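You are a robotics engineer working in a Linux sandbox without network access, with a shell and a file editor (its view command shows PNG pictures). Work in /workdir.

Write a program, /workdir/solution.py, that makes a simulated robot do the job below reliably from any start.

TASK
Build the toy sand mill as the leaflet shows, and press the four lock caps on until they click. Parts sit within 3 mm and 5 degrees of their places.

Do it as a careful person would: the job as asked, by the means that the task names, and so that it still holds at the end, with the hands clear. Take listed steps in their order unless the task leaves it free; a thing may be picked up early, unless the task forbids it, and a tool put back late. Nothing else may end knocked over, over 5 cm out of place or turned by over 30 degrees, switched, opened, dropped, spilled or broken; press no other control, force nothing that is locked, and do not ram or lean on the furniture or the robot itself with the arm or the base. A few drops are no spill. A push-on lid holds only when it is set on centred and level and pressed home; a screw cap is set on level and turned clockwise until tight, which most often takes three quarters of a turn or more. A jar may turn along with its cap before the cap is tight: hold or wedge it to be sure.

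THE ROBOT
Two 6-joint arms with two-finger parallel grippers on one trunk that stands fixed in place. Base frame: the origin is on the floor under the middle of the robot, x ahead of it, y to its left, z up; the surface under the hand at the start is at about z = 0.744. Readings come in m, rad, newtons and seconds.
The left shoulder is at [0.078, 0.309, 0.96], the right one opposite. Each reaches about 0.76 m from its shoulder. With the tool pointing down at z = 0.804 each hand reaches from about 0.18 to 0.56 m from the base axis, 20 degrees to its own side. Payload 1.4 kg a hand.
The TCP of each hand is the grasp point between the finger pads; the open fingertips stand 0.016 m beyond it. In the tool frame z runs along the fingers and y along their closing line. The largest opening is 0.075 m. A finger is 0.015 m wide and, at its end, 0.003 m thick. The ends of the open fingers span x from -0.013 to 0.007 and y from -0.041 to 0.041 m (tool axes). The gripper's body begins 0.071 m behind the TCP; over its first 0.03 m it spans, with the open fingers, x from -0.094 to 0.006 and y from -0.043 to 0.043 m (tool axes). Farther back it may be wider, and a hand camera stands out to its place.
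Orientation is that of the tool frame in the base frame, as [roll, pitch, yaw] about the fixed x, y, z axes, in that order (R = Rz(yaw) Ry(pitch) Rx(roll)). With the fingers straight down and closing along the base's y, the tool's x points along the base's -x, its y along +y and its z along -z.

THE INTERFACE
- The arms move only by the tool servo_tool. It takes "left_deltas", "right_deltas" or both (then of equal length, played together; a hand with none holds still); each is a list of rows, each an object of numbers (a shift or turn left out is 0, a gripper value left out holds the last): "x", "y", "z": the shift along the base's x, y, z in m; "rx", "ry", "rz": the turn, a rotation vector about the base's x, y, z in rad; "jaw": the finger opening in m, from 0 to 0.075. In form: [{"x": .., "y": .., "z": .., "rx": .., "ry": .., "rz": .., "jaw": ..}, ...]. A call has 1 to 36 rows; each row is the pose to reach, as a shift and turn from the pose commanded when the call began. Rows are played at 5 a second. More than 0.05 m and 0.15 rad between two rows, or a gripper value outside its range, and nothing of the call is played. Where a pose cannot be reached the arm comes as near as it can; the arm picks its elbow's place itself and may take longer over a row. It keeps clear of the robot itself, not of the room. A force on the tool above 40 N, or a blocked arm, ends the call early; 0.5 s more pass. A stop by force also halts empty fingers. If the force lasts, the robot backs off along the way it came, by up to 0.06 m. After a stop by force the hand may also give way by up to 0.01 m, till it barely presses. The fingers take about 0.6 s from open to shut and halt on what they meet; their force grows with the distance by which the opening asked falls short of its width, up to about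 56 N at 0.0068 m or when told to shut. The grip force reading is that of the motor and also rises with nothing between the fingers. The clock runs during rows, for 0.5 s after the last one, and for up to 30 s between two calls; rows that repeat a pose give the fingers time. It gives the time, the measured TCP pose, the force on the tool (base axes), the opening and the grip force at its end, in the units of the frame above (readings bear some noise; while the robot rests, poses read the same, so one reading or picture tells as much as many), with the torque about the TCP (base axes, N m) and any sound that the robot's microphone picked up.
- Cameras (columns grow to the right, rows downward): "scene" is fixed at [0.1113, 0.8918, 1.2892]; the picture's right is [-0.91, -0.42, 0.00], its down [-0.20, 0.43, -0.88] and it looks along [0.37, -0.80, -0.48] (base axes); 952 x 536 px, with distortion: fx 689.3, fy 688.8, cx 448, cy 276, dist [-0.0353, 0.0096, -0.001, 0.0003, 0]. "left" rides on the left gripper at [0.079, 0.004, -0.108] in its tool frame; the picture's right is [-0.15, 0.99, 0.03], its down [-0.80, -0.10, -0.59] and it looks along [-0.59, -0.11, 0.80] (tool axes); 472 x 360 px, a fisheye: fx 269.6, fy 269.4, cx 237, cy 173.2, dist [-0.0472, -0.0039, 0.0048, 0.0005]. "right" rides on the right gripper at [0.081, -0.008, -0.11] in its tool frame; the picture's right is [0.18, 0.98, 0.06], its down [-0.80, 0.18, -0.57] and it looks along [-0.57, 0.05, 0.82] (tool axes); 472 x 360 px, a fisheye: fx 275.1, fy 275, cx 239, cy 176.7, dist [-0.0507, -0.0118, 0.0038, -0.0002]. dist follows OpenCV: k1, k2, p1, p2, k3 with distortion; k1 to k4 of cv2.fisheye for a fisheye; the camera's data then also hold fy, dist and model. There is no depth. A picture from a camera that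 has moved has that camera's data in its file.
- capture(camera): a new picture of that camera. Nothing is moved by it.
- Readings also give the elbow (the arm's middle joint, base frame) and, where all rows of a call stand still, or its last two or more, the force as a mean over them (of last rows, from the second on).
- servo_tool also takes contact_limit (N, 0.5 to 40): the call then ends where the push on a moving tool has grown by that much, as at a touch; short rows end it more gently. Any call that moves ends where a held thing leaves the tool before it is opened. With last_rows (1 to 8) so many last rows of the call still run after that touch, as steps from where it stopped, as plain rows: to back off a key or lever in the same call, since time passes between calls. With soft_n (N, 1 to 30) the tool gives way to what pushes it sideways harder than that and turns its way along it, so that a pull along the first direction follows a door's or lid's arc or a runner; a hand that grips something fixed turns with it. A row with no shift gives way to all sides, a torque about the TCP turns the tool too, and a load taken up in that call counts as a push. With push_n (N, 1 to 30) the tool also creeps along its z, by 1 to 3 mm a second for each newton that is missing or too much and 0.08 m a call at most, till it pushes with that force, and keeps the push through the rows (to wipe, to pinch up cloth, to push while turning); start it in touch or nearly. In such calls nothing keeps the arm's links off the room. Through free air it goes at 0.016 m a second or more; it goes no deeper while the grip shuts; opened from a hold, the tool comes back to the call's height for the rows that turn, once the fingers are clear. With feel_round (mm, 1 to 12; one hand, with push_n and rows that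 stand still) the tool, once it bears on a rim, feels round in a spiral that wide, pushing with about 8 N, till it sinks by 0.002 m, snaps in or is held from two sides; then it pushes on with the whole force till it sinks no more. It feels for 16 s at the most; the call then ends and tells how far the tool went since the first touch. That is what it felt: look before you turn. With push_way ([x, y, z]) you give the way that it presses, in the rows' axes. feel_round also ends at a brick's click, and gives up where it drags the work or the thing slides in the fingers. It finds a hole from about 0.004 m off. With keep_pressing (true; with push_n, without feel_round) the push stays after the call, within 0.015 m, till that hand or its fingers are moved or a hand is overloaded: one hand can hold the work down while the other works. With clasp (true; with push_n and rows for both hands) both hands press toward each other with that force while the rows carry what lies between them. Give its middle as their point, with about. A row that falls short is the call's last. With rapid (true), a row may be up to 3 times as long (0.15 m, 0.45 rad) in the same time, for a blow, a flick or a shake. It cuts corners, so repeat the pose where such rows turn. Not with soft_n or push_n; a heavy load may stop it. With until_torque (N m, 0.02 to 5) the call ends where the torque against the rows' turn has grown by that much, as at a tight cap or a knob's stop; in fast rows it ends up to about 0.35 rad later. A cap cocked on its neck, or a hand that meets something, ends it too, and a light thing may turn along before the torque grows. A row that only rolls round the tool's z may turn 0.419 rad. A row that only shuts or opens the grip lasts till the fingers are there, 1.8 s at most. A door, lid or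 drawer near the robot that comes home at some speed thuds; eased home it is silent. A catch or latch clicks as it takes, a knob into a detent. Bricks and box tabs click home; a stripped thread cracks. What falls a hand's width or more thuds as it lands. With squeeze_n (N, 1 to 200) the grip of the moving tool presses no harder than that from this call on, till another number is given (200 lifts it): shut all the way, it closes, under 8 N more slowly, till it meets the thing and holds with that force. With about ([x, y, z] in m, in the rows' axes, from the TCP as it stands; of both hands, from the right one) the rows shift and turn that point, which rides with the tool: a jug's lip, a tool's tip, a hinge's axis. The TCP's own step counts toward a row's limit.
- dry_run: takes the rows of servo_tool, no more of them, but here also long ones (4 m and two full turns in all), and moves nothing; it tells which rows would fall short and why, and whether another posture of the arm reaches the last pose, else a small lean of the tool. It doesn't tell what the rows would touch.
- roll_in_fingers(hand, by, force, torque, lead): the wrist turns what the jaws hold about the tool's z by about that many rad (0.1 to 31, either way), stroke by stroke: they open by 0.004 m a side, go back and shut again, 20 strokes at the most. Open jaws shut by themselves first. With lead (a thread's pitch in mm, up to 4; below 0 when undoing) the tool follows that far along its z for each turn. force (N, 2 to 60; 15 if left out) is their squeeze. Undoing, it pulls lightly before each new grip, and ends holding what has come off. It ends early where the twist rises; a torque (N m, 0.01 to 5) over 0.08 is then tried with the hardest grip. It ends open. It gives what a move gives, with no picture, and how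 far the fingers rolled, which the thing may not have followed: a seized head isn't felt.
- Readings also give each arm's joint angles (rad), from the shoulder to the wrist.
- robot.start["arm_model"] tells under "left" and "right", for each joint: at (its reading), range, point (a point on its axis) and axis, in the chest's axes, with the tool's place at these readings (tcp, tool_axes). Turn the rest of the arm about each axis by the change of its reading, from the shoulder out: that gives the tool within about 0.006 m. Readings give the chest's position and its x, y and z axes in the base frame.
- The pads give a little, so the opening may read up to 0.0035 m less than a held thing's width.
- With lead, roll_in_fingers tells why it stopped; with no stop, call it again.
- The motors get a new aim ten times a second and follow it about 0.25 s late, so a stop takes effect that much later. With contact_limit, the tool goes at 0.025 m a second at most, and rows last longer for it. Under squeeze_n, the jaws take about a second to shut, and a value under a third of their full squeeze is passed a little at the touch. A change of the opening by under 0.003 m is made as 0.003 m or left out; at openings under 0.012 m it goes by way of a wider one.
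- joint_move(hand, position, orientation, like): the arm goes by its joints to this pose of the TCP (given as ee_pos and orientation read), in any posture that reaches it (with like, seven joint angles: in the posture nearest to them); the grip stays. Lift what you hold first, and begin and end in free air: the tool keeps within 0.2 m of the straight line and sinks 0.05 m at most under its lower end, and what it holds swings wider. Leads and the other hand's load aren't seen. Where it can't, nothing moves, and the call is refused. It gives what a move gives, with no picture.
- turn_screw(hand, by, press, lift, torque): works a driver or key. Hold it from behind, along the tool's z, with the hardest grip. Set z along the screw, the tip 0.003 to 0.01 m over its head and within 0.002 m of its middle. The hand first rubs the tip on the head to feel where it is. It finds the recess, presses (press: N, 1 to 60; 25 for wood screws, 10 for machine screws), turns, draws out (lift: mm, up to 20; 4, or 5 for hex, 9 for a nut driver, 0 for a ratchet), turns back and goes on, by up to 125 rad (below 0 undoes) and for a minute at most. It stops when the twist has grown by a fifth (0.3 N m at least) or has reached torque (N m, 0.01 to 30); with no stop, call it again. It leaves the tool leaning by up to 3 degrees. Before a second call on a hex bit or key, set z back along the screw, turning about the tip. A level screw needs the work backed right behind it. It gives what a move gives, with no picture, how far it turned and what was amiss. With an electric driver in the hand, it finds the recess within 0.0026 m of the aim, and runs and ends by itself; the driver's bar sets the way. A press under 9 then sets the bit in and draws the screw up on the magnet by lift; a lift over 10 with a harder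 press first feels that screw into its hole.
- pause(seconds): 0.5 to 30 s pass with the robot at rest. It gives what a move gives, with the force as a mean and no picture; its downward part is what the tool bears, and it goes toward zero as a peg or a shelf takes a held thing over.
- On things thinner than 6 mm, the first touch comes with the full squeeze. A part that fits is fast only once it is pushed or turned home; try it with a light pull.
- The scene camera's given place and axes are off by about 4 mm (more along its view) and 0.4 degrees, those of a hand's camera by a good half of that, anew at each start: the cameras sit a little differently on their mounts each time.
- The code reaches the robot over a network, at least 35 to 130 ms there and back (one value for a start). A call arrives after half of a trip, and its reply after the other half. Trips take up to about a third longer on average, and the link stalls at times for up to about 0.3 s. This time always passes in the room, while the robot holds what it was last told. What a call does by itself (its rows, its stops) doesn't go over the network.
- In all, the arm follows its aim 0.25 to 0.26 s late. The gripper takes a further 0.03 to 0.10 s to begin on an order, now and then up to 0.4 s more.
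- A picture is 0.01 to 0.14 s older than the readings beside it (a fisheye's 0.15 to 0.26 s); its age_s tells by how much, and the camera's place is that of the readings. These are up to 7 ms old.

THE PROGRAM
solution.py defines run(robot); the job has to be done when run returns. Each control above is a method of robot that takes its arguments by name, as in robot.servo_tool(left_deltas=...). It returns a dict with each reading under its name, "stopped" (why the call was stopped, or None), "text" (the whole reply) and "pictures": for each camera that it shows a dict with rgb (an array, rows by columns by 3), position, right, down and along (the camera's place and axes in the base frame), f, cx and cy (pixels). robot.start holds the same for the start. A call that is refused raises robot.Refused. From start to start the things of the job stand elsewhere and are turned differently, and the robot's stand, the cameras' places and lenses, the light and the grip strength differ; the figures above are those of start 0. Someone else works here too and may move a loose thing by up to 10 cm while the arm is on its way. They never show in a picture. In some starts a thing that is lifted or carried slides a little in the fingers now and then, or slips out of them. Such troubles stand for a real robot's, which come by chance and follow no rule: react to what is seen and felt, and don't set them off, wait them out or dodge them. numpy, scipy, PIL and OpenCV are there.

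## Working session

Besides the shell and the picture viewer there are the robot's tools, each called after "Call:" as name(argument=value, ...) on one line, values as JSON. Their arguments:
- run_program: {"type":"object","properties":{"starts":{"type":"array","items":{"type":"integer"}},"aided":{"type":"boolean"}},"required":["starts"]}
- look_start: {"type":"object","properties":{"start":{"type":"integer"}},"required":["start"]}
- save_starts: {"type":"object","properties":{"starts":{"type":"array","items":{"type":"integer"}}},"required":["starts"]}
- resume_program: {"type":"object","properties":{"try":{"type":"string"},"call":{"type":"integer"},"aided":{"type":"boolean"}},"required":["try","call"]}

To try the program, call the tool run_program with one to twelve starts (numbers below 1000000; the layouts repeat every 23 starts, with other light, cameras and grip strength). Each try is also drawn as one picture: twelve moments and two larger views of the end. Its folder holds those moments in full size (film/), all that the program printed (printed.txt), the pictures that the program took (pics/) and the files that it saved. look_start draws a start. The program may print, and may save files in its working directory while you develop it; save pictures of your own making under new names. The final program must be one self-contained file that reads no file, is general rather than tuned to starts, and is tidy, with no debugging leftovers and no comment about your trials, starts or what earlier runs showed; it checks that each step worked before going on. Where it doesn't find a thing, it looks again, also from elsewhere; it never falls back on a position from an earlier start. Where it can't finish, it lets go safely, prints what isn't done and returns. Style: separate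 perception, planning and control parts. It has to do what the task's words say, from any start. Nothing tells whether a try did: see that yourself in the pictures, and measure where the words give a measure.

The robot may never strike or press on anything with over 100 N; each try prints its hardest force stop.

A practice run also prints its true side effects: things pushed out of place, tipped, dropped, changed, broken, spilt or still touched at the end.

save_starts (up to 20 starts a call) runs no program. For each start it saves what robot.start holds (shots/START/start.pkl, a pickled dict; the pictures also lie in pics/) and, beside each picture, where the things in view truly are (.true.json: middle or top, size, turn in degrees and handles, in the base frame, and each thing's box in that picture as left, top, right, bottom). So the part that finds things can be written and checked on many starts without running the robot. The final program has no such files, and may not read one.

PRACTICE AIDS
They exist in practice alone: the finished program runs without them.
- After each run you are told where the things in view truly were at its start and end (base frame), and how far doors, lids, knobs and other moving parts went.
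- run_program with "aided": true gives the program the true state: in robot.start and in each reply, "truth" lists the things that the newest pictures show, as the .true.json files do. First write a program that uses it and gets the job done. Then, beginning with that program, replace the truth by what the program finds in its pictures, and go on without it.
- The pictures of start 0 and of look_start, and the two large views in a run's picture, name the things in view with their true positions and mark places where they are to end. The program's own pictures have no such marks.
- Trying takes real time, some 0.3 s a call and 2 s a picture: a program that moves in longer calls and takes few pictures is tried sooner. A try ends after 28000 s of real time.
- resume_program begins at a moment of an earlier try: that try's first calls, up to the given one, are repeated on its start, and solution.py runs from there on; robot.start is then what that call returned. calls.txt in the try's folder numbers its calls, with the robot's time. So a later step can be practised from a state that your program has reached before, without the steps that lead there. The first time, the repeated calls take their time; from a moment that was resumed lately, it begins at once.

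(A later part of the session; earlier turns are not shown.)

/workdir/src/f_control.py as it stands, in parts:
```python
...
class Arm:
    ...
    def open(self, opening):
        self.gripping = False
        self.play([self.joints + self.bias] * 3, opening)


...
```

```bash
cd /workdir && sed -n 1,290p src/e_plan.py
```

```text
# ======================================================================================
# Planning: where the parts belong
# ======================================================================================

class Seat:
    """A part's place in the mill: its spot over the base (mm), and the points of other seats that carry it."""

    ENTRY = {"short": PIN_HEIGHT, "tall": PIN_HEIGHT, "big": 14.0, "small": 14.0, "deck": PIN_HEIGHT + DECK_SINK,
             "cap": PIN_HEIGHT - DECK_THICKNESS, "hopper": COLLAR_TOP - DECK_THICKNESS,
             "sieve": HOPPER_HEIGHT - LEDGE_HEIGHT}
    # Sideways, in height and in angle. Wheels are seen less well, and sit either home or far off.
    TOLERANCES, WHEEL_TOLERANCES = (0.003, 0.003, 0.07), (0.0045, 0.004, 0.07)

    def __init__(self, kind, spot, anchors):
        self.kind, self.spot, self.anchors, self.part = kind, np.array(spot, float), anchors, None
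        self.entry = self.ENTRY.get(kind, 0) * MM

    def nominal(self, world):
        return world.where(world.base) @ pose(self.spot * MM * world.scale)

    def actual(self, world):
        """The pose that fits the carrying parts as they really stand."""
        T, size = self.nominal(world), MM * world.scale
        if any(seat.part is None for seat, _ in self.anchors):
            return T
        wanted = np.array([(x, y, self.spot[2]) - self.spot for _, (x, y) in self.anchors]) * size
        found = np.array([apply(inverse(T) @ world.where(seat.part), point + (self.spot - seat.spot) * size)
                          for (seat, _), point in zip(self.anchors, wanted)])
        a, b = wanted - wanted.mean(0), found - found.mean(0)
        turn = rot(EZ * math.atan2(np.cross(a, b)[:, 2].sum(), (a * b).sum() + 1e-9))
        return T @ pose(found.mean(0) - turn @ wanted.mean(0), turn)

    def centring(self, world):
        """The shift that takes a part with play in this seat half way back to the mill's middle."""
        return (inverse(self.actual(world)) @ self.nominal(world))[:3, 3] * [0.5, 0.5, 0]

    def offset(self, world, part):
        """How far a part is from this seat: sideways, in height and in angle, leaving out turns that don't matter."""
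        T = inverse(self.actual(world)) @ world.where(part)
        axes = [1] if self.kind in WHEELS else [2] if self.kind in ROUND else [0, 1, 2]
        return np.array([np.linalg.norm(T[:2, 3]), abs(T[2, 3]), math.acos(min(np.abs(np.diag(T)[axes]).min(), 1))])

    def holds(self, world, part):
        return bool(np.all(self.offset(world, part) < (self.WHEEL_TOLERANCES if self.kind in WHEELS else self.TOLERANCES)))

    def fill(self, part):
        self.part, part.built = part, True


def leaflet(base):
    """The seats in the order of the leaflet's steps."""
    ground = Seat("base", (0, 0, 0), [])
    ground.part = base
    seats, below, z = [], {1: ground, -1: ground}, PLATE_HEIGHT
    for frame, wheel in zip(FRAMES, WHEELS):
        below = {j: Seat(frame, (0, j * PIN_Y, z), [(below[j], (i * PIN_X, j * PIN_Y)) for i in (1, -1)]) for j in below}
        axle = Seat(wheel, (0, 0, z + BAR_TOP[frame] + AXLE_RADIUS), [(below[j], (0, j * PIN_Y)) for j in below])
        seats += [below[1], below[-1], axle]
        z += POST_HEIGHT[frame]
    pins = [(below[j], (i * PIN_X, j * PIN_Y)) for i, j in CORNERS]
    deck = Seat("deck", (0, 0, z - DECK_SINK), pins)
    caps = [Seat("cap", (x, y, z + DECK_THICKNESS), [(frame, (x, y))]) for frame, (x, y) in pins]
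    hopper = Seat("hopper", (0, 0, z + DECK_THICKNESS + 1.2), [(deck, (0, 0))])
    return seats + [deck] + caps + [hopper, Seat("sieve", hopper.spot + LEDGE_HEIGHT * EZ, [(hopper, (0, 0))])]


# ======================================================================================
# Planning: room to move
# ======================================================================================

TRAVEL_ROOM = 0.022


class Obstacles:
    """The table, the beam that carries the arms and some parts at given poses, as points."""

    FAR = 0.03
    BEAM = MM * np.array([(x, y, z) for y in range(-BEAM_HALF, BEAM_HALF + 1, 10)
                          for x, z in [(BEAM_FRONT, z) for z in range(BEAM_FOOT, BEAM_TOP, 20)]
                          + [(x, BEAM_TOP) for x in range(BEAM_FRONT, 50, -20)]])

    def __init__(self, world, scene):
        self.world, self.table = world, world.table_height
        self.points = np.vstack([self.BEAM] + [apply(T, part.shape.skin * world.scale) for part, T in scene])
        self.tree = cKDTree(self.points)

    def distance(self, shape, T, scale=1.0):
        near = self.tree.query_ball_point(apply(T, shape.centre * scale), shape.radius * scale + self.FAR)
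        local = apply(inverse(T), self.points[near]) / scale
        local = local[((local > shape.low - self.FAR) & (local < shape.high + self.FAR)).all(1)]
        return min(shape.distance(local).min() * scale, self.FAR) if len(local) else self.FAR

    def height(self, shape, T, scale=1.0):
        return (shape.corners @ T[2, :3]).min() * scale + T[2, 3] - self.table

    def finger_room(self, tool, opening):
        return min(self.distance(SHAPES["finger+"], tool @ pose(EY * opening / 2)),
                   self.distance(SHAPES["finger-"], tool @ pose(-EY * opening / 2)))

    def finger_height(self, tool, opening):
        return min(self.height(SHAPES["finger+"], tool @ pose(EY * opening / 2)),
                   self.height(SHAPES["finger-"], tool @ pose(-EY * opening / 2)))

    def room(self, hand, tool, opening, q=None):
        """The least distance between the arm and the obstacles; its bulky bodies count as 4 mm nearer."""
        arm = self.world.arms[hand]
        read, points, _ = arm.kin.chain(arm.true_joints(tool) if q is None else q)
        elbow, wrist, centre = apply(tool @ inverse(read), points[2:5])
        bodies = [("palm", tool), ("bracket", tool), ("wrist", pose(wrist, turning(EZ, centre - wrist))),
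                  ("link", pose(elbow, turning(EZ, wrist - elbow)))]
        bulk = min(min(self.distance(SHAPES[kind], T) - 0.004, self.height(SHAPES[kind], T)) for kind, T in bodies)
        return min(bulk, self.finger_room(tool, opening))


def joint_line(a, b, step=0.07):
    return list(np.linspace(a, b, int(np.abs((b - a) * [1, 1, 1, 0.7, 0.6, 0.5]).max() / step) + 2)[1:])


def route(world, hand, goal, opening):
    """Joint angles along a way to the goal's joint angles: up, across and down, as low as is safe.
    With a load, the way up slopes toward the goal where there is room."""
    arm, start = world.arms[hand], world.postures[hand].joints
    obstacles = Obstacles(world, [(part, T) for part, T in world.scene() if part.holder != hand])
    load = [(part.shape, part.node.guess().T) for part in world.known() if part.holder == hand]

    def room(q):
        tool = arm.tool(q).T
        rooms = [obstacles.room(hand, tool, opening, q), tool[2, 3] - (0.02 if load else 0.11) - obstacles.table]
        for shape, T in load:
            rooms += [obstacles.distance(shape, tool @ T, world.scale), obstacles.height(shape, tool @ T, world.scale)]
        return min(rooms)

    def rise(q, height):
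        way, T = [q], arm.kin.forward(q)
        while T[2, 3] < height - 0.01:
            T = shifted(T, 0.02 * EZ)
            way.append(arm.kin.nearest(T))
        return way

    options = []
    lowest = min(arm.kin.forward(q)[2, 3] for q in (start, goal))
    for height in np.arange(lowest, max(lowest, obstacles.table + 0.36) + 0.01, 0.04):
        up, down = rise(start, height), rise(goal, height)[::-1]
        across = joint_line(up[-1], down[0])
        options.append((min(room(q) for q in [up[-1]] + across), up, across, down))
        if options[-1][0] > TRAVEL_ROOM:
            break
    _, up, across, down = max(options, key=lambda option: option[0])
    for i, j in itertools.product(range(0, len(up) - 2, 2), range(len(across) - 1, 0, -3)) if load else ():
        slope = joint_line(up[i], across[j])
        if all(room(q) > TRAVEL_ROOM for q in slope[:1] + slope[::-1]):
            return up[1:i + 1] + slope + across[j + 1:] + down[1:]
    return up[1:] + across + down[1:]


def viewpoints(world, spot, distance, parked):
    """Up to two hands with tool poses from which their cameras see a spot from near by and from different sides."""
    obstacles, views = Obstacles(world, world.scene()), []
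    for hand, swing, tilt, extra in itertools.product(HANDS, (-0.9, -0.45, 0, 0.45, 0.9), (-0.3, 0, 0.25, 0.5, 0.75),
                                                      (0, 0.05, 0.12, 0.22)):
        arm = world.arms[hand]
        x, y, _ = spot - arm.kin.origin
        turn = rot(EZ * (math.atan2(y, x) + swing)) @ rot(EY * (math.pi - tilt))
        T = pose(spot - turn @ [-0.03, 0, distance + extra], turn)
        if (T[0, 3] > 0.2 and T[2, 3] > obstacles.table + 0.12 and arm.slack(T) > 0.15
                and obstacles.room(hand, T, WIDEST) > 0.024):
            views.append((6 * extra + abs(tilt - 0.3) + 0.5 * (hand in parked), hand, T, turn @ [-0.4, 0, 0.9]))
    pairs = itertools.combinations(views, 2)
    return [view[1:3] for view in min(pairs, key=lambda p: p[0][0] + p[1][0] + p[0][3] @ p[1][3], default=views)]


# ======================================================================================
# Planning: how to hold a part, and where to take it
# ======================================================================================

PICK_SLACK, RELEASE_SLACK, WIDEST, PAD_GIVE = 0.02, 0.011, 0.075, 0.001
TILTS = np.radians([-45, -37, -30, -22, -12, 0, 10, 20, 30, 38, 45, 50, 55, 60, 64, 68, 72, 76, 80])
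Handle = collections.namedtuple("Handle", "point axis is_round width overlap cost skews", defaults=[(0,)])
Move = collections.namedtuple("Move", "cost part hand hold goal action")


class Hold(collections.namedtuple("Hold", "T width cost way seated")):
    """The tool's pose in a part's frame before and after the fingers shut, and the side that it comes from.
    Without a width, the shut fingers only hook the part."""

    def opening(self, slack):
        return min(self.width + slack, WIDEST) if self.width else 0.0


def handles(kind):
    """Places to grip, in mm. The fingertips go past the point by the overlap."""
    if kind == "base":
        for i, j in CORNERS:
            yield Handle((i * PIN_X, j * PIN_Y, PLATE_HEIGHT + 7), EZ, True, 2 * PIN_RADIUS, 4.5, 0)
    elif kind in FRAMES:
        yield Handle((0, 0, BAR_TOP[kind] - 6), EY, False, 9.5, 11, 0)
        for side in (1, -1):
            yield Handle((side * PIN_X, 0, POST_HEIGHT[kind] - 12), EZ, True, 2 * POST_RADIUS, 7, 2)
            yield Handle((side * PIN_X, 0, POST_HEIGHT[kind] + 7), EZ, True, 2 * PIN_RADIUS, 5.5, 12)
    elif kind in WHEELS:
        yield Handle((0, 0, 0), EY, False, 2 * DRUM_HALF, -5 - DRUM_RADIUS[kind] / 4, 0)
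        for side in (1, -1):
            yield Handle((0, side * 38, 0), EY, True, 2 * AXLE_RADIUS, 8, 8, (0, 0.4, -0.4))
    elif kind == "hopper":
        yield Handle((0, 0, SPOUT_HEIGHT / 2), EZ, True, 2 * SPOUT_RADIUS, 4, 3)
        for way in level(unit(circle(1, 24)), 0):
            yield Handle((HOPPER_RADIUS - 1) * way + HOPPER_HEIGHT * EZ, way, False, HOPPER_WALL, 4.2, 0)
    elif kind == "sieve":
        yield Handle((0, 0, 15), EZ, True, 2 * KNOB_RADIUS, 8.5, 0)
        yield Handle((0, 0, 1), EZ, True, 2 * SIEVE_RADIUS, 8, 3)
    elif kind == "cap":
        yield Handle((0, 0, 8), EZ, True, 2 * CAP_RADIUS, 5.7, 0)
        yield Handle((0, 0, CAP_HEIGHT / 2), EZ, False, CAP_HEIGHT, 6.5, 3)
    else:
        yield Handle((0, 0, COLLAR_TOP - 4), EZ, True, 2 * COLLAR_RADIUS, 8.5, 0)


def tool_turn(line, up, tilt):
    """Tool axes with this closing line, tilted about it from pointing down; and that downward direction."""
    down = unit(line * (up @ line) - up)
    back, cos, sin = skew(line) @ down, math.cos(tilt), math.sin(tilt)
    return np.array([cos * back + sin * down, line, cos * down - sin * back]).T, down


def holds(kind, up, scale):
    """Ways to hold a part with a level closing line; up is given in the part's frame."""
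    found = []
    for point, axis, is_round, width, overlap, cost, skews in handles(kind):
        if not is_round:
            lines = [axis, -axis] if abs(axis @ up) < 0.4 else []
        elif abs(axis @ up) > 0.9:
            lines = [rot(axis * k * math.pi / 12) @ EX for k in range(24)]
        else:
            lines = [unit(np.cross(axis, up)) * side for side in (1, -1)]
        point, way = np.array(point) * scale * MM, EZ if width == HOPPER_WALL else up
        for line, tilt in itertools.product(lines, TILTS):
            R, down = tool_turn(line, way, tilt)
            sink = overlap - 6 * math.cos(tilt) - TIP_HALF * abs(math.sin(tilt))
            tip = overlap * R[:, 2] if overlap < 0 else 6 * R[:, 2] + sink * down
            T = pose((tip - TIP_LENGTH * R[:, 2]) * MM, R)
            hold = Hold(pose(point) @ T, width * MM * scale, cost, way, pose(point) @ T)
            found += [hold._replace(T=pose(point, rot(up * angle)) @ T, cost=cost + 15 * abs(angle)) for angle in skews]
    return found


def hooks(kind, up, away, scale):
    """Ways to lay the flank of the shut fingers over an edge of a low part, with the tips pointing this way."""
    if up[2] > 0.9:
        edges = {"cap": [((CAP_HEIGHT - 4) * EZ + (CAP_RADIUS - 4) * away, 4)],
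                 "sieve": [((KNOB_TOP - 1.5) * EZ + (KNOB_RADIUS - 1.5) * away, 1.5)],
                 "deck": [(COLLAR_TOP * EZ - (COLLAR_RADIUS - 2.5) * away, 0)]}.get(kind, [])
    elif kind in FRAMES:
        edges = [(np.array([x, 0, z]), POST_RADIUS) for x in (PIN_X, -PIN_X) for z in (8, POST_HEIGHT[kind] - 8)]
    else:
        edges = [(CAP_HEIGHT / 2 * EZ, CAP_RADIUS)] * (kind == "cap")
    found = []
    for (centre, radius), tilt, overlap, side in itertools.product(edges, TILTS[TILTS > 0.6], (10, 6, 3), (1, -1)):
        R = tool_turn(unit(np.cross(up, away)), up, tilt)[0]
        T = pose((centre * scale - R @ [2.8 + 0.19 * overlap + radius, 0, TIP_LENGTH - overlap]) * MM,
                 R @ rot(EZ * side * math.pi / 2))
        found.append(Hold(T, 0.0, 15 * tilt + 2 * (10 - overlap), up, T))
    return found


class Planner:
    """Plans moves for one part, held or not, in a scene: a list of parts with their poses."""

    RELAY_COST, DRAG = 2.0, 0.05
    RIGHTING = {"cap": (0, 12, 25), "hopper": (0, 12), "sieve": (40, 60)}

    def __init__(self, world, part, scene):
        self.world, self.part, self.T = world, part, world.where(part)
        self.others = Obstacles(world, [(other, T) for other, T in scene if other is not part])
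        self.own = Obstacles(world, [(part, np.eye(4))])
        self.rooms, self.fits = {}, {}
        if part.holder in HANDS:
            T = inverse(part.node.guess().T)
            hold = Hold(T, world.postures[part.holder].gap + PAD_GIVE, 0.0, EZ, T)
            self.hands, self.options, self.fits[T.tobytes()] = [part.holder], [hold], True
        else:
            self.hands, self.options = HANDS, holds(part.kind, self.T[2, :3], world.scale)

    @property
    def upright(self):
        return lean_of(self.part.kind, self.T) < 0.4

    def effort(self, hand, tools, weight=1.0):
        """The cost of reaching a stack of tool poses from above. It grows near limits, with odd tilts, near earlier
```

```bash
cd /workdir && sed -n 290,540p src/e_plan.py
```

```text
        """The cost of reaching a stack of tool poses from above. It grows near limits, with odd tilts, near earlier
        mishaps, and as the arm stretches, which makes fine moves unsure."""
        arm = self.world.arms[hand]
        q = arm.true_joints(tools)
        slack = np.minimum(arm.slack(tools), arm.slack(pose(0.025 * weight * EZ) @ tools) + 0.02)
        tilt = np.degrees(np.arctan2(-tools[..., 2, 0], -tools[..., 2, 2]))
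        cost = (np.maximum(0.35 - slack, 0) / 0.2) ** 2 + weight * ((tilt - 20) / 22) ** 2 + 0.1 * q[..., 5] ** 2
        cost += 0.5 * q[..., 4] ** 2 + 2 * np.maximum(q[..., 2] - 2.3, 0) + 0.4 * np.maximum(1.3 - q[..., 2], 0)
        cost += (0.2 + weight) * (np.maximum(1.05 - q[..., 2], 0) / 0.3) ** 2 + 5 * np.maximum(0.7 - q[..., 2], 0)
        for T in self.part.mishaps[hand]:
            cost += 1.5 * np.exp(-(np.square(tools - T) / np.square([0.5, 0.5, 0.5, 0.08])).sum((-1, -2)))
        return np.where(slack > 0.06, cost, np.inf)

    def squeeze(self, hand, hold, place, slack):
        """The cost of how narrow it is around the arm with this hold on the part at this pose."""
        if hold.seated.tobytes() not in self.fits:
            fingers = not hold.width or all(self.own.finger_room(hold.seated, hold.opening(gap)) > room
                                            for gap, room in ((0.005, 0.0002), (0.011, 0.0014)))
            self.fits[hold.seated.tobytes()] = fingers and self.own.distance(SHAPES["palm"], hold.seated) > 0.002
        tool, opening = place @ hold.T, hold.opening(slack)
        if not self.fits[hold.seated.tobytes()] or self.others.finger_height(tool, opening) < 0.001:
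            return np.inf
        key = (hand, slack, (tool.round(4) + 0.0).tobytes())
        if key not in self.rooms:
            room = np.inf
            for lift in (0.004, 0.022, 0.045):
                if room > 0.002:
                    room = min(room, self.others.room(hand, shifted(tool, lift * EZ), opening))
            self.rooms[key] = room
        room = self.rooms[key]
        return (max(0.01 - room, 0) / 0.004) ** 2 if room > 0.002 else np.inf

    def best_holds(self, hands, options, places, count):
        """Each hand's cheapest holds that work at all places, as (cost, hand, hold, which alternative pose).
        A place is (its alternative poses, finger slack, weight)."""
        tools = [poses[:, None] @ np.reshape([hold.T for hold in options], (-1, 4, 4)) for poses, _, _ in places]
        best = []
        for hand in hands:
            found = []
            bound = sum(self.effort(hand, t, weight) + weight * np.array([hold.cost for hold in options])
                        for t, (_, _, weight) in zip(tools, places))
            for variant, index in zip(*np.unravel_index(np.argsort(bound, axis=None), bound.shape)):
                cost = bound[variant, index]
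                if cost >= (found[-1][0] if len(found) == count else np.inf):
                    break
                for poses, slack, _ in places:
                    if cost < np.inf:
                        cost += self.squeeze(hand, options[index], poses[variant % len(poses)], slack)
                if cost < np.inf:
                    found = sorted(found + [(cost, hand, options[index], variant)], key=lambda f: f[0])[:count]
            best += found
        return sorted(best, key=lambda f: f[0])

    def picks(self, count, options=None, places=()):
        """The best holds where the part is that also work at some further places."""
        options = self.options if options is None else options
        if self.part.holder not in HANDS:
            places = [(self.T[None], PICK_SLACK, 0.3), *places]
        return self.best_holds(self.hands, options, places, count) if places else [(0, self.hands[0], options[0], 0)]

    def endings(self, T):
        """The best holds for fitting the part at this pose."""
        options = [hold for hold in holds(self.part.kind, EZ, self.world.scale) if hold.cost < 5]
        return self.best_holds(HANDS, options, [(T[None], RELEASE_SLACK, 1.0)], 4)

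    def to_seat(self, T, spots, regrip):
        """The first move of the cheapest way to this pose: straight there, or by a new grip on the way."""
        goals, options = T @ symmetries(self.part.kind), [hold for hold in self.options if hold.cost < 5]
        moves = [Move(cost + 99 * regrip, self.part, hand, hold, goals[variant], "fit")
                 for cost, hand, hold, variant in self.picks(1, options, [(goals, RELEASE_SLACK, 1.0)])]
        if not moves or moves[0].cost > self.RELAY_COST + 0.5:
            moves.append(self.relay(self.picks(4), self.endings(T), spots))
        return cheapest(moves)

    def right(self, spots):
        """A move that stands a fallen part up, tips it a step toward that, or lays it where that can be done."""
        kind, up = self.part.kind, self.T[2, :3]
        natural = unit(up * [1, 0, 1]) if kind in WHEELS else EZ
        axis = unit(np.cross(up + 0.01 * EY, natural))
        leans = (95,) if kind == "hopper" and up[2] < -0.5 else self.RIGHTING.get(kind, (0,))
        moves, usable = [], []
        for index, lean in enumerate(leans):
            rest = self.resting(turning(natural, EZ) @ rot(axis * math.radians(lean)))
            usable = [hold for hold in self.options if self.clears_table(rest @ hold.seated, hold)]
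            move = self.relay(self.picks(8, usable), None, spots, rest[:3, :3]) if usable else None
            moves.append(move and move._replace(cost=move.cost + 0.5 * index))
        endings = [(hold.cost, hand, hold, 0) for hold in usable for hand in HANDS
                   if self.clears_table(self.T @ hold.T, hold)]
        return cheapest(moves) or self.relay(self.picks(4), endings, spots, self.T[:3, :3])

    def drag(self):
        """A move that draws a part which is too far for a grip toward the arm."""
        moves = []
        for hand, swing in itertools.product(HANDS, (-0.2, 0, 0.2)):
            away = rot(EZ * swing) @ unit((self.T[:3, 3] - self.world.arms[hand].kin.origin) * [1, 1, 0])
            options = hooks(self.part.kind, self.T[2, :3], away @ self.T[:3, :3], self.world.scale)
            moves.append(self.slide(shifted(self.T, -self.DRAG * away), options, [hand]))
        return cheapest(moves)

    def slide(self, goal, options, hands):
        if self.others.distance(self.part.shape, goal, self.world.scale) < 0.008:
            return None
        places = [(self.T[None], PICK_SLACK, 0.3), (goal[None], RELEASE_SLACK, 0.3)]
        return cheapest(Move(cost, self.part, hand, hold, goal, "slide")
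                        for cost, hand, hold, _ in self.best_holds(hands, options, places, 1))

    def clears_table(self, tool, hold):
        heights = [self.others.height(SHAPES[kind], tool) for kind in ("palm", "bracket")]
        return abs(tool[2, 1]) < 0.35 and min(heights + [self.others.finger_height(tool, hold.width)]) > 0.001

    def relay(self, starts, endings, spots, turn=None):
        """The cheapest move, if any, that takes the part by one of the starts and sets it down, upright or turned
        like this, where one of the endings (None: any hold) can be taken."""
        stands, crowding = self.stands(spots, np.eye(3) if turn is None else turn)
        if not starts or not len(stands) or endings == []:
            return None
        turns = symmetries(self.part.kind)[::3 if self.part.kind in ROUND else 1] if turn is None else [np.eye(4)]
        legs = [(RELEASE_SLACK, [(cost, hand, hold._replace(T=hold.seated)) for cost, hand, hold, _ in starts]),
                (PICK_SLACK, [(cost, hand, hold._replace(T=T @ hold.T)) for cost, hand, hold, _ in endings or []
                              for T in turns])][:2 if endings else 1]
        costs = [np.array([cost + self.effort(hand, stands @ hold.T, 0.3) for cost, hand, hold in choices])
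                 for _, choices in legs]
        bound, best = self.RELAY_COST + crowding + sum(leg.min(0) for leg in costs), None
        for index in np.argsort(bound)[:150]:
            cost, chosen = bound[index], [leg[:, index].argmin() for leg in costs]
            if cost >= (best.cost if best else np.inf):
                break
            for (slack, choices), choice in zip(legs, chosen):
                cost += self.squeeze(*choices[choice][1:], stands[index], slack)
            best = cheapest([best, Move(cost, self.part, *starts[chosen[0]][1:3], stands[index], "relay")])
        return best

    def resting(self, turn):
        """The pose in which the part, turned like this, touches the table with its middle over the origin."""
        shape, scale = self.part.shape, self.world.scale
        x, y, _ = turn @ shape.centre * scale
        return pose([-x, -y, self.world.table_height - (shape.corners @ turn[2]).min() * scale], turn)

    def stands(self, spots, turn):
        """Poses in which the part could be set on the table, and the cost of their nearness to other things and
        to where the table may end."""
        rest = self.resting(turn)
        radius = np.hypot(*apply(rest, self.part.shape.corners * self.world.scale).T[:2]).max()
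        gaps = cKDTree(self.others.points[:, :2]).query(spots[:, :2])[0] - radius
        outside = np.maximum(radius - spots[:, 3], 0)
        usable = (gaps > 0.012) & (outside < 0.05) & (spots[:, 2] > radius + 0.01 * (outside > 0))
        spots, gaps, outside = spots[usable, :2], gaps[usable], outside[usable]
        to_mill = np.linalg.norm(spots - self.world.where(self.world.base)[:2, 3], axis=1)
        crowding = np.maximum(0.045 - gaps, 0) * 20 + np.maximum(0.16 + radius - to_mill, 0) * 10 + to_mill + 150 * outside
        yaws = np.array([pose(turn=rot(EZ * yaw)) @ rest for yaw in np.radians(np.arange(0, 360, 20))])
        stands = np.tile(yaws, (len(spots), 1, 1, 1))
        stands[..., :2, 3] += spots[:, None]
        return stands.reshape(-1, 4, 4), np.repeat(crowding, len(yaws))


def cheapest(moves):
    return min((move for move in moves if move and move.cost < np.inf), key=lambda move: move.cost, default=None)


class Foreman:
    """Chooses the next move: what has to be done ahead for later steps first, then the leaflet's next step."""

    BASE_SHIFT, BASE_TURN, TOO_HARD = 0.035, math.radians(22), 3.6

    def __init__(self, world, seats, spots):
        self.world, self.seats, self.spots = world, seats, spots
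        self.helped, self.base_origin = collections.Counter(), None

    def next_move(self, seat, regrip):
        world, scene = self.world, self.world.scene()
        held = [part for part, _ in scene if part.holder in HANDS]
        if not held:
            move = self.base_move() or self.early_move()
            if move is not None:
                self.helped[move.part] += 1
                return move
        planners = [Planner(world, part, scene) for part in held or self.loose() if part.kind == seat.kind]
        planners = [planner for planner in planners if planner.part.holder is world.base] or planners
        return cheapest(planner.to_seat(seat.actual(world), self.spots, regrip) if held or planner.upright
                        else planner.right(self.spots) for planner in planners)

    def loose(self):
        return [part for part in self.world.known() if not part.built]

    def future(self, base):
        """The steps to come with the base at this pose: each one's part, goal and the mill as it stands by then."""
        world, loose = self.world, self.loose()
        carry = base @ inverse(world.where(world.base))
        mill = [(part, carry @ T) for part, T in world.scene() if part.built]
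        for seat in self.seats:
            part = next((part for part in loose if part.kind == seat.kind), None)
            if seat.part is None and part is not None:
                loose.remove(part)
                yield part, carry @ seat.nominal(world), mill
                mill = mill + [(part, carry @ seat.nominal(world))]

    def base_move(self):
        """Slide the bare base a little if some seat is hard or impossible to reach."""
        world, base = self.world, self.world.base
        if any(part.holder is base for part in world.known()) or self.helped[base] >= 3:
            return None

        def hardest(T):
            return max(min([ending[0] for ending in Planner(world, part, mill).endings(goal)], default=99)
                       for part, goal, mill in self.future(T))

        origin = self.base_origin = world.where(base) if self.base_origin is None else self.base_origin
        now, planner, moves = hardest(world.where(base)), Planner(world, base, world.scene()), []
        for hand, share, turn in itertools.product(HANDS, (1, 0), (-1, 0, 1)) if now > self.TOO_HARD else ():
            way = unit((world.arms[hand].kin.origin - origin[:3, 3]) * [1, 1, 0])
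            goal = moved(origin, np.r_[way * share * self.BASE_SHIFT, EZ * turn * self.BASE_TURN])
            move = planner.slide(goal, planner.options, HANDS)
            moves.append(move and move._replace(cost=hardest(goal) + 0.1 * move.cost))
        return cheapest(move for move in moves if move and move.cost < now - 1)

    def early_move(self):
        """Fetch a part that couldn't be taken when its turn comes."""
        steps = list(self.future(self.world.where(self.world.base)))
        for index, (part, _, mill) in enumerate(steps):
            waiting = [(other, self.world.where(other)) for other, _, _ in steps[index:] if other.kind != part.kind]
            if not Planner(self.world, part, mill + waiting).picks(1):
                move = self.fetch(part, steps, self.spots, 2)
                if move is not None and self.helped[move.part] < 8:
                    return move
        return None

    def fetch(self, part, steps, spots, depth):
        """Bring a part to a handy place, or else take away something that is in the way of that."""
        world, scene = self.world, self.world.scene()
        goal, mill = next((goal, mill) for other, goal, mill in steps if other is part)
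        planner, alone = Planner(world, part, scene), Planner(world, part, steps[0][2])
        if planner.picks(1):
            if not planner.upright:
                return planner.right(spots)
            return Planner(world, part, scene + mill).relay(planner.picks(4), Planner(world, part, mill).endings(goal), spots)
        wish = cheapest(Move(cost, part, hand, hold, alone.T, "relay") for cost, hand, hold, _ in alone.picks(1))
        if wish is None and planner.drag():
            return planner.drag()
        wish = wish or alone.drag()
        if wish is None or not depth:
            return None
        lane = np.linspace(alone.T[:2, 3], world.arms[wish.hand].kin.origin[:2], 30)[:12]
        spots = spots[cKDTree(lane).query(spots[:, :2])[0] > 0.12]
        for other, _, _ in steps:
            obstacle = Obstacles(world, [(other, world.where(other))])
            room = min(min(obstacle.room(wish.hand, shifted(T @ wish.hold.T, 0.004 * EZ), wish.hold.opening(PICK_SLACK)),
                           obstacle.distance(part.shape, T, world.scale) - 0.006) for T in (alone.T, wish.goal))
            move = self.fetch(other, steps, spots, depth - 1) if other is not part and room <= 0.002 else None
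            if move is not None:
                return move
        return None
```

```bash
cd /workdir && cat src/x_drop.py src/x_run.py src/x_dbg.py src/x_log.py; cat lib.py; cat att.py
```

```text
_follow = Arm.follow
def follow_and_drop(self, path, jaw=None, free=True):
    rig = self.rig; path = list(path)
    if not hasattr(rig, 'rng'): rig.rng = np.random.default_rng(int(abs(rig.robot.start['left_force'][0] * 1e3 + rig.robot.start['pictures']['scene']['f'] * 1e4))); rig.drops = 0
    held = rig.world.held(self.hand)
    if self.gripping and held and len(path) > 14 and rig.drops < 4 and rig.rng.random() < 0.25:
        rig.drops += 1; k = int(rig.rng.integers(3, 14))
        _follow(self, path[:k], jaw, free); self.open(self.gap + 0.012); self.grip()
        dbg('SETBACK FORCED DROP', self.tool[:3, 3] * 1000)
        raise Setback('forced drop')
    _follow(self, path, jaw, free)
Arm.follow = follow_and_drop
def run(robot):
    global DBG
    DBG = open('dbg.txt', 'w')
    robot = Logged(robot)
    try:
        if robot.start['time'] > 0:
            path = open('/workdir/resume.txt').read().strip()
            b = load_checkpoint(path); b.rig.robot = robot; robot.n += int(os.path.basename(path)[:-4]); b.rig.read(robot.start)
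        else:
            b = Builder(robot)
        b.build(); b.finish()
    except Exception:
        import traceback; dbg(traceback.format_exc()); print('crash')
    dbg('END wall %.0f cpu %.0f' % (time.time() - robot.t0, time.process_time()))

np.set_printoptions(precision=1, suppress=True, linewidth=200)
def dbg(*a): print(*a, flush=True, file=DBG)
def dbg_picture(rig, pic, watched):
    w = rig.world; now = w.postures; w.postures = pic.postures; cam, th = w.view(pic); w.postures = now
    B = [(kd, inverse(pic.camera) @ cam @ T if kd in KIT else T, s) for kd, T, s in w.bodies(th)]
    ol = Outline(pic, B, range(len(B))); k = 2; im = cv2.resize(pic.rgb, None, fx=k, fy=k, interpolation=cv2.INTER_CUBIC)
    for p in ol.pixel: cv2.circle(im, tuple(((p + .5) * k * 16 - 8).astype(int).tolist()), 12, (0, 255, 255), -1, cv2.LINE_AA, 4)
    rig.npic = getattr(rig, 'npic', 0) + 1; os.makedirs('o', exist_ok=True)
    if pic.name == 'scene' and watched:
        im = cv2.getRectSubPix(im, (944, 720), tuple(map(float, 2 * pic.locate(w.where(watched[0])[None, :3, 3])[0])))
    cv2.imwrite('o/%03d.jpg' % rig.npic, im[:, :, ::-1], [1, 85])
    dbg('      pic', rig.npic, pic.name, ' '.join('%s %d/%.2f' % (p.kind, *pic.matches.get(p, (0, 0))) for p in dict.fromkeys(watched)))
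def dbg_move(b, m):
    t = b.world.where(m.part) @ m.hold.T
    dbg('MOVE', m.part.kind, m.hand, 'tilt %.0f' % np.degrees(np.arctan2(-t[2, 0], -t[2, 2])), 'width %.0f' % (m.hold.width * 1000), m.action, 'cost %.1f' % m.cost, b.world.where(m.part)[:3, 3] * 1000, '->', m.goal[:3, 3] * 1000, 'call', b.rig.robot.n - 1, 'wall %.0f cpu %.0f' % (time.time() - b.rig.robot.t0, time.process_time()))
def dbg_truth(b, part):
    th = b.rig.robot.out.get('truth')
    if not th: return
    base = [t for t in th if t['name'] == 'mill base']; c = b.world.where(part)[:3, 3]
    own = sorted((t for t in th if t['name'] == NAMES[part.kind]), key=lambda t: np.linalg.norm(t['centre'][:2] - c[:2]))
    if base and own:
        B = pose(base[0]['centre'][:2] + [base[0]['foot_top_z'][0]], rot(EZ * np.radians(base[0]['yaw']))); t = own[0]
        dbg('   TRUTH', apply(inverse(B), t['centre']) * 1000 / b.world.scale, 'z', (np.array(t['foot_top_z']) - B[2, 3]) * 1000 / b.world.scale, 'yaw', wrap(t['yaw'] - base[0]['yaw'], 180), 'tilt', t['tilt'], 'base', base[0]['centre'], base[0]['yaw'])
def dbg_checkpoint(b):
    r = b.rig.robot; b.rig.robot = None; os.makedirs('ck', exist_ok=True)
    class P(pickle.Pickler):
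        def persistent_id(self, o):
            if isinstance(o, Shape): return 'S' + [k for k, v in SHAPES.items() if v is o][0]
            if isinstance(o, type) and globals().get(o.__name__) is o: return 'C' + o.__name__
    with open('ck/%d.pkl' % (r.n - 1), 'wb') as f: P(f).dump(b)
    b.rig.robot = r
def load_checkpoint(path):
    class U(pickle.Unpickler):
        def persistent_load(self, k): return SHAPES[k[1:]] if k[0] == 'S' else globals()[k[1:]]
    return U(open(path, 'rb')).load()

import pickle, time, os, sys, threading, faulthandler
class Logged:
    """Development wrapper that records each call and kills a run that hangs."""
    LIMIT = 3000
    def __init__(self, robot):
        self.r = robot; self.start = robot.start; self.Refused = robot.Refused
        self.f = open('log.pkl', 'wb'); self.n = 0; self.t0 = self.last = time.time()
        self.put('start', {}, robot.start)
        threading.Thread(target=self.dog, daemon=True).start()
    def dog(self):
        while time.time() - self.last < 300 and time.time() - self.t0 < self.LIMIT + 120: time.sleep(2)
        print('WATCHDOG', flush=True); faulthandler.dump_traceback(open('hang.txt', 'w')); os._exit(3)
    def put(self, name, kw, out):
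        o = dict(out); o['pictures'] = {c: dict(p, rgb=cv2.imencode('.png', p['rgb'])[1]) for c, p in (out.get('pictures') or {}).items()}
        pickle.dump((name, kw, o), self.f); self.f.flush(); self.n += 1
    def __getattr__(self, name):
        fn = getattr(self.r, name)
        def call(**kw):
            if time.time() - self.t0 > self.LIMIT: raise SystemError('time limit of the dev run')
            t = time.time(); out = fn(**kw); out['wall'] = time.time() - t; self.last = time.time()
            self.put(name, kw, out); self.out = out
            odd = [l for l in out['text'].split('\n') if not l.startswith(('left_', 'right_', 'chest ', 'time:', 'left joints allow', 'right joints allow', 'taken', 'stops so far'))]
            if odd and name != 'capture' and 'DBG' in globals(): dbg('      !!', self.n - 1, odd)
            return out
        return call
import os
os.environ['OMP_NUM_THREADS']=os.environ['OPENBLAS_NUM_THREADS']='1'
from tools import *
import time
for f in sorted(glob.glob('/workdir/src/[a-h]_*.py')):
    if 'dev' not in f: exec(compile(open(f).read(),f,'exec'))
KIND={v:k for k,v in NAMES.items()}
LAY=pickle.load(open('/workdir/layouts.pkl','rb'));LAY[11]=LAY[34]
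def truth_parts(things):
    things=[t for t in things if t['name'] in KIND]
    z=np.mean([t['centre'][2]-t['size'][2]/2 for t in things]);s=[t['size'][0] for t in things if t['name']=='mill base'][0]/0.182
    return [(KIND[t['name']],pose(t['centre'][:2]+[t['centre'][2] if 'wheel' in t['name'] else z],rot(EZ*np.radians(t['yaw'])))) for t in things],z,s
def compare(w,lay):
    parts,z,s=truth_parts(LAY[lay%23]);A=[];B=[];Y=[]
    for p in w.known():
        T=w.where(p);t=min((t for k,t in parts if k==p.kind),key=lambda t:np.linalg.norm(t[:3,3]-T[:3,3]))
        A.append(complex(*T[:2,3]));B.append(complex(*t[:2,3]));Y.append(0 if p.kind in ROUND else np.degrees(wrap(heading(T)-heading(t),np.pi)))
    A,B=np.array(A),np.array(B);c=np.polyfit(A,B,1);e=np.abs(np.polyval(c,A)-B)*1000
    return 'missing %s dz %.1f ds %.4f gauge %.1fmm %.4f worst %.1f mm (%s) yaw %.1f'%([p.kind for p in w.parts if not p.known],(w.table_height-z)*1000,w.scale-s,np.abs((A-B).mean())*1000,abs(c[0]),e.max(),w.known()[e.argmax()].kind,np.abs(Y).max())
def overlay(w,pic,k=2):
    now=w.postures;w.postures=pic.postures;cam,th=w.view(pic);w.postures=now
    B=[(kd,inverse(pic.camera)@cam@T if kd in KIT else T,s) for kd,T,s in w.bodies(th)]
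    return draw(pic,B,k)
def draw(pic,B,k=2):
    ol=Outline(pic,B,range(len(B)));im=cv2.resize(pic.rgb,None,fx=k,fy=k,interpolation=cv2.INTER_CUBIC)
    for p in ol.pixel: cv2.circle(im,tuple(((p+.5)*k*16-8).astype(int).tolist()),14,(0,255,255),-1,cv2.LINE_AA,4)
    return im
class Replay:
    """Feeds logged replies to a checkpointed builder."""
    def __init__(s,run,call):
        import pickle
        exec(open('/workdir/src/x_dbg.py').read(),globals());globals()['DBG']=sys.stdout
        s.dir=glob.glob(f'/workdir/runs/{run}')[0];s.L=loadq(s.dir+'/log.pkl');s.b=load_checkpoint(f'{s.dir}/ck/{call}.pkl');s.n=call;s.w=s.b.world
    def next(s):
        while True:
            s.n+=1;n,kw,o=s.L[s.n]
            if n=='capture': d=o['pictures'][kw['camera']];return Picture(kw['camera'],dict(d,rgb=cv2.imdecode(d['rgb'],1)),s.w.postures)
            for h in HANDS:
                if 'jaw' in kw.get(h+'_deltas',[{}])[0]: s.b.rig.arms[h].gripping=kw[h+'_deltas'][0]['jaw']==0
            s.b.rig.read(o)
    def part(s,kind): return [p for p in s.w.parts if p.kind==kind]
import glob,sys,re
for d in sorted(glob.glob(f'/workdir/runs/{sys.argv[1]}*')):
    out=[];n=0
    for l in open(d+'/dbg.txt'):
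        if l.startswith('MOVE'):
            w=l.split();out.append([w[1][:2]+w[2][0].upper()+w[4]+{'fit':'','relay':'>','slide':'~'}[w[7]],0,''])
        elif l.startswith('   in ['): out[-1][1]+=1
        elif l.startswith('SETBACK') and out: out[-1][2]+='!'
        elif 'ABSENT' in l: out[-1][2]+='A'
        elif 'thud' in l: out[-1][2]+='T'
        elif l.startswith(('DONE','NOT DONE','END','Traceback')): out.append([l.strip(),0,''])
    print(d.split('start')[1],' '.join(a+(':%d'%b if b>1 else '')+c for a,b,c in out))
```

```bash
cd /workdir && cat > final.sh <<'EOF'
#!/bin/bash
# builds the final solution
cat $(ls src/[a-h]_*.py | grep -v dev) | grep -v '# dev$' > solution.py && python3 -m py_compile solution.py && grep -n "dbg\|# dev\|open(\"\|open('" solution.py; wc -l solution.py
EOF
chmod +x final.sh && ./final.sh && cp -r src bak/src_016 && cat src/f_control.py && cat mv.sh g.py gm.py tools.py
```

```text
2562 solution.py


# ======================================================================================
# Control: moving soft, sticky arms
# ======================================================================================

class Setback(Exception):
    """Something didn't go as planned."""


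class Arm:
    """Moves one arm. Each joint's command leads it by the lag that its friction causes, which is learnt."""

    STIFFNESS = np.array([80.0, 80.0, 80.0, 10.0, 10.0, 10.0])
    LAG_PER_TORQUE = np.array([0, 2.1, 2.1, 5, 5, 0]) * 0.001
    SCATTER = np.array([2, 2.4, 3.2, 3.1, 3.1, 2.7]) * 0.001

    def __init__(self, rig, hand):
        self.rig, self.hand, self.model = rig, hand, rig.world.arms[hand]
        self.kin, start = self.model.kin, rig.robot.start
        self.commanded, self.joints = read_pose(start, hand), self.kin.joints(start)
        self.friction, self.bias, self.lessons = np.array([8, 6, 8, 13, 14, 14]) * 0.001, np.zeros(6), np.zeros(6)
        self.way, self.stuck, self.gripping = np.zeros(6), np.zeros(6), False
        self.read(start)

    def read(self, reply):
        """Take in a reply. A stop of either arm leaves both commanded to where they are."""
        if reply.get("stopped"):
            self.commanded = read_pose(reply, self.hand)
        joints = self.kin.joints(reply)
        travel = joints - self.joints
        self.way = np.clip(self.way + np.sign(travel) * np.maximum(np.abs(travel) - 0.001, 0) / 0.002, -1, 1)
        self.joints, self.gap = joints, reply[self.hand + "_finger_gap"]
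        self.force = np.array(reply.get(self.hand + "_mean force") or reply[self.hand + "_force"])
        return Posture(joints, self.way, self.gap, self.gripping)

    @property
    def tool(self):
        return self.model.tool(self.joints, self.way).T

    def lead(self, q, way):
        return self.bias + way * (self.friction + self.LAG_PER_TORQUE * np.abs(self.model.weight_torques(q)))

    def play(self, aims, jaw=None, **options):
        """Command these joint angles in turn."""
        poses, last = [self.commanded], self.kin.inverse(self.commanded)
        for aim in np.clip(aims, self.kin.LOW, self.kin.HIGH):
            step = difference(self.kin.forward(aim), poses[-1])
            count = int(max(np.linalg.norm(step[:3]) / 0.044, np.linalg.norm(step[3:]) / 0.135)) + 1
            poses += [self.kin.forward(q) for q in np.linspace(last, aim, count + 1)[1:]]
            last = aim
        for first in range(1, len(poses), 36):
            batch = poses[first:first + 36]
            rows = [dict(zip(("x", "y", "z", "rx", "ry", "rz"), difference(T, self.commanded).tolist())) for T in batch]
            if jaw is not None and not self.gripping:
                rows = [dict(row, jaw=float(min(jaw, WIDEST))) for row in rows]
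            reply = self.rig.robot.servo_tool(**{self.hand + "_deltas": rows}, **options)
            self.commanded = batch[-1]
            clicked = self.rig.read(reply)
            if reply["stopped"] and not clicked:
                raise Setback(reply["stopped"])

    def follow(self, path, jaw=None, free=True):
        """Take the joints along these angles. A move through free air teaches the friction."""
        aims, way, turned_at, last = [], np.zeros(6), self.joints, self.joints
        for q in path:
            new_way = np.where(np.abs(q - last) > 1e-5, np.sign(q - last), way)
            turned_at, way = np.where(new_way != way, last, turned_at), new_way
            aims += [last + 0.8 * self.lead(last, way)] * (not aims) + [q + self.lead(q, way)]
            last = q
        begin = self.joints
        self.play(aims[:-1] + [aims[-1] + self.stuck * (self.stuck * way > 0)] * 2, jaw)
        still = free * (np.abs(last - begin) > 0.001) * (np.abs(self.joints - begin) < 0.4 * np.abs(last - begin))
        self.stuck = still * way * np.clip(self.stuck * way + 0.6 * self.SCATTER, 0.6 * self.SCATTER, 0.008)
        taught = free * (np.abs(last - turned_at) > 0.012)
        self.lessons += taught
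        lesson = taught * np.clip(last - self.joints, -0.01, 0.01) * np.maximum(1 / (self.lessons + 3), 0.1)
        self.bias, self.friction = self.bias + lesson, self.friction + 0.7 * lesson * way

    def travel_to(self, q, jaw=None):
        """Go to these joint angles over everything, and ease in at the end."""
        path = [self.joints] + route(self.rig.world, self.hand, q, max(self.gap, jaw or 0))
        first = [path[0] + share * (path[1] - path[0]) for share in (0.15, 0.45)] * (len(path) > 2)
        self.follow(first + path[1:-1] + [q + share * (path[-2] - q) for share in (0.45, 0.15, 0)], jaw)

    def travel(self, T, jaw=None):
        self.travel_to(self.model.joints_for(T), jaw)

    def bearing(self, q, force, focus):
        """How far the commands have to lead the joints for a point on the tool to press down with this force."""
        return -force * self.kin.jacobian(self.model.corrected(q, self.way)[0], focus)[2] / self.STIFFNESS

    def yielding(self, focus):
        """How far a point on the tool gives way for each newton that pushes it up."""
        return -self.kin.jacobian(self.joints, focus)[:3] @ self.bearing(self.joints, 1.0, focus)

    def glide(self, T, pace=0.008, free=True, force=0.0):
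        """Go straight and slowly to a near pose; with a force, the fingertips press down on the way."""
        start, step = self.tool, difference(T, self.tool)
        count = int(max(np.linalg.norm(step[:3]) / pace, np.linalg.norm(step[3:]) / 0.04)) + 2
        path = [self.model.joints_for(moved(start, step * share)) for share in np.linspace(0, 1, count + 1)]
        end = self.model.joints_for(T, np.sign(path[-1] - path[-2]))
        blend = np.linspace(self.joints - path[0], end - path[-1], count + 1)
        self.follow([q + self.bearing(q, force, TIP_LENGTH * MM * EZ) for q in (path + blend)[1:]], free=free)

    def miss(self, T, focus):
        """Shift of a point on the tool, and turn, that are still needed to reach a pose."""
        return difference(T @ pose(focus), self.tool @ pose(focus))

    def nudge(self, T, focus, weights, free=True):
        """A small, exact move. Every joint that moves adds scatter, so only the joints that pay are used."""
        error, best = self.miss(T, focus), (np.inf, None)
        J = self.kin.jacobian(self.joints, focus) * weights[:, None]
        noise = (J ** 2).sum(0) * self.SCATTER ** 2
        for used in map(np.array, itertools.product((0, 1), repeat=6)):
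            solve = np.linalg.solve((J * used).T @ (J * used) + 1e-5 * np.eye(6), (J * used).T)
            rest = J @ solve @ (error * weights) - error * weights
            if used.any():
                best = min(best, (rest @ rest + noise @ used, solve), key=lambda b: b[0])
        start, q = self.kin.forward(self.joints) @ pose(focus), self.joints
        for _ in range(3):
            q = q + best[1] @ (difference(moved(start, error), self.kin.forward(q) @ pose(focus)) * weights)
        if self.kin.slack(q) < 0.03 or np.abs(q - self.joints).max() > 0.3:
            q = self.model.joints_for(T)
        self.follow(np.linspace(self.joints, q, int(np.linalg.norm(error[:3]) / 0.004) + 3)[1:], free=free)

    def settle(self, T, focus, weights, tolerance, free=True):
        """Nudge until the weighted miss is within the tolerance."""
        for _ in range(4):
            if np.linalg.norm(self.miss(T, focus) * weights) < tolerance:
                break
            self.nudge(T, focus, weights, free)
            dbg("     settle", self.miss(T, focus) * 1000)  # dev

    def press(self, force, focus, sink):
        """Press down through a point on the tool, and ease off. The force is plumb once that has sunk this far."""
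        q = self.kin.inverse(shifted(self.kin.forward(self.joints), -sink * EZ))
        twists = np.outer([0.25, 0.5, 0.75, 1, 1, 1, 1, 0.6, 0.3, 0.1], self.bearing(q, force, focus))
        self.play([q + twist + self.lead(q, 0.7 * np.tanh(twist / 0.01)) for twist in twists])

    def grip(self):
        self.play([self.joints + self.bias] * 5, 0.0)
        self.gripping = True

    def open(self, opening):
        self.gripping = False
        self.play([self.joints + self.bias] * 3, opening)


class Rig:
    """The robot's arms and cameras, tied to the world model."""

    def __init__(self, robot):
        self.robot, self.world, self.clicks = robot, World(robot.start), 0
        self.arms = {hand: Arm(self, hand) for hand in HANDS}
        self.read(robot.start)
        self.first_pictures = [Picture(hand, robot.start["pictures"][hand], self.world.postures) for hand in HANDS]

    def read(self, reply):
        """Take in a reply. Tells whether something clicked home."""
        self.world.advance({hand: arm.read(reply) for hand, arm in self.arms.items()})
        clicked = any(sound in str(reply.get("heard")) for sound in ("click", "snap"))
        self.clicks += clicked
        return clicked

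    def snap(self, camera):
        return Picture(camera, self.robot.capture(camera=camera)["pictures"][camera], self.world.postures)
#!/bin/bash
# mv.sh run n [exclude] : the n-th move's log
awk -v n=$2 '/^MOVE/{k++} k==n' runs/$1/dbg.txt | grep -Ev "${3:-^$}" | sed 's/  */ /g; s/array//g' | cut -c1-${W:-160}
from tools import *
d=glob.glob(f'/workdir/runs/{sys.argv[1]}')[0];ims=[cv2.imread(f'{d}/o/{int(n):03d}.jpg') for n in sys.argv[2:]]
n=len(ims);grid(ims,min(n,2 if n<=4 else 3 if n<=9 else 4),size=(944,720) if n<=2 else (755,576) if n<=4 else (590,450) if n<=9 else (472,360),rgb=False)
from tools import *
ims=[cv2.imread(f'/workdir/runs/{a.split(":")[0]}/o/{int(n):03d}.jpg') for a in sys.argv[1:] for n in a.split(':')[1].split(',')]
n=len(ims);grid(ims,min(n,2 if n<=4 else 3 if n<=9 else 4),size=(944,720) if n<=2 else (755,576) if n<=4 else (590,450) if n<=9 else (472,360),rgb=False)
import pickle, cv2, numpy as np, glob, sys
np.set_printoptions(precision=4,suppress=True,linewidth=200)
def load(path):
    if not path.endswith('.pkl'): path=glob.glob(f'/workdir/runs/{path}*')[0]+'/log.pkl'
    out=[]
    with open(path,'rb') as f:
        while True:
            try: n,kw,o=pickle.load(f)
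            except Exception: break
            for c,p in o.get('pictures',{}).items(): p['rgb']=cv2.imdecode(p['rgb'],1)
            out.append((n,kw,o))
    return out
def grid(ims,n,path='/workdir/v/a.jpg',size=None,rgb=True):
    if size: ims=[cv2.resize(i,size,interpolation=cv2.INTER_CUBIC if size[0]>i.shape[1] else cv2.INTER_AREA) for i in ims]
    ims=list(ims)
    while len(ims)%n: ims.append(ims[0]*0)
    g=np.vstack([np.hstack(ims[i:i+n]) for i in range(0,len(ims),n)])
    cv2.imwrite(path,g[:,:,::-1] if rgb else g,[1,92])
def loadq(path):
    if not path.endswith('.pkl'): path=glob.glob(f'/workdir/runs/{path}')[0]+'/log.pkl'
    out=[]
    with open(path,'rb') as f:
        while True:
            try: out.append(pickle.load(f))
            except Exception: break
    return out
```

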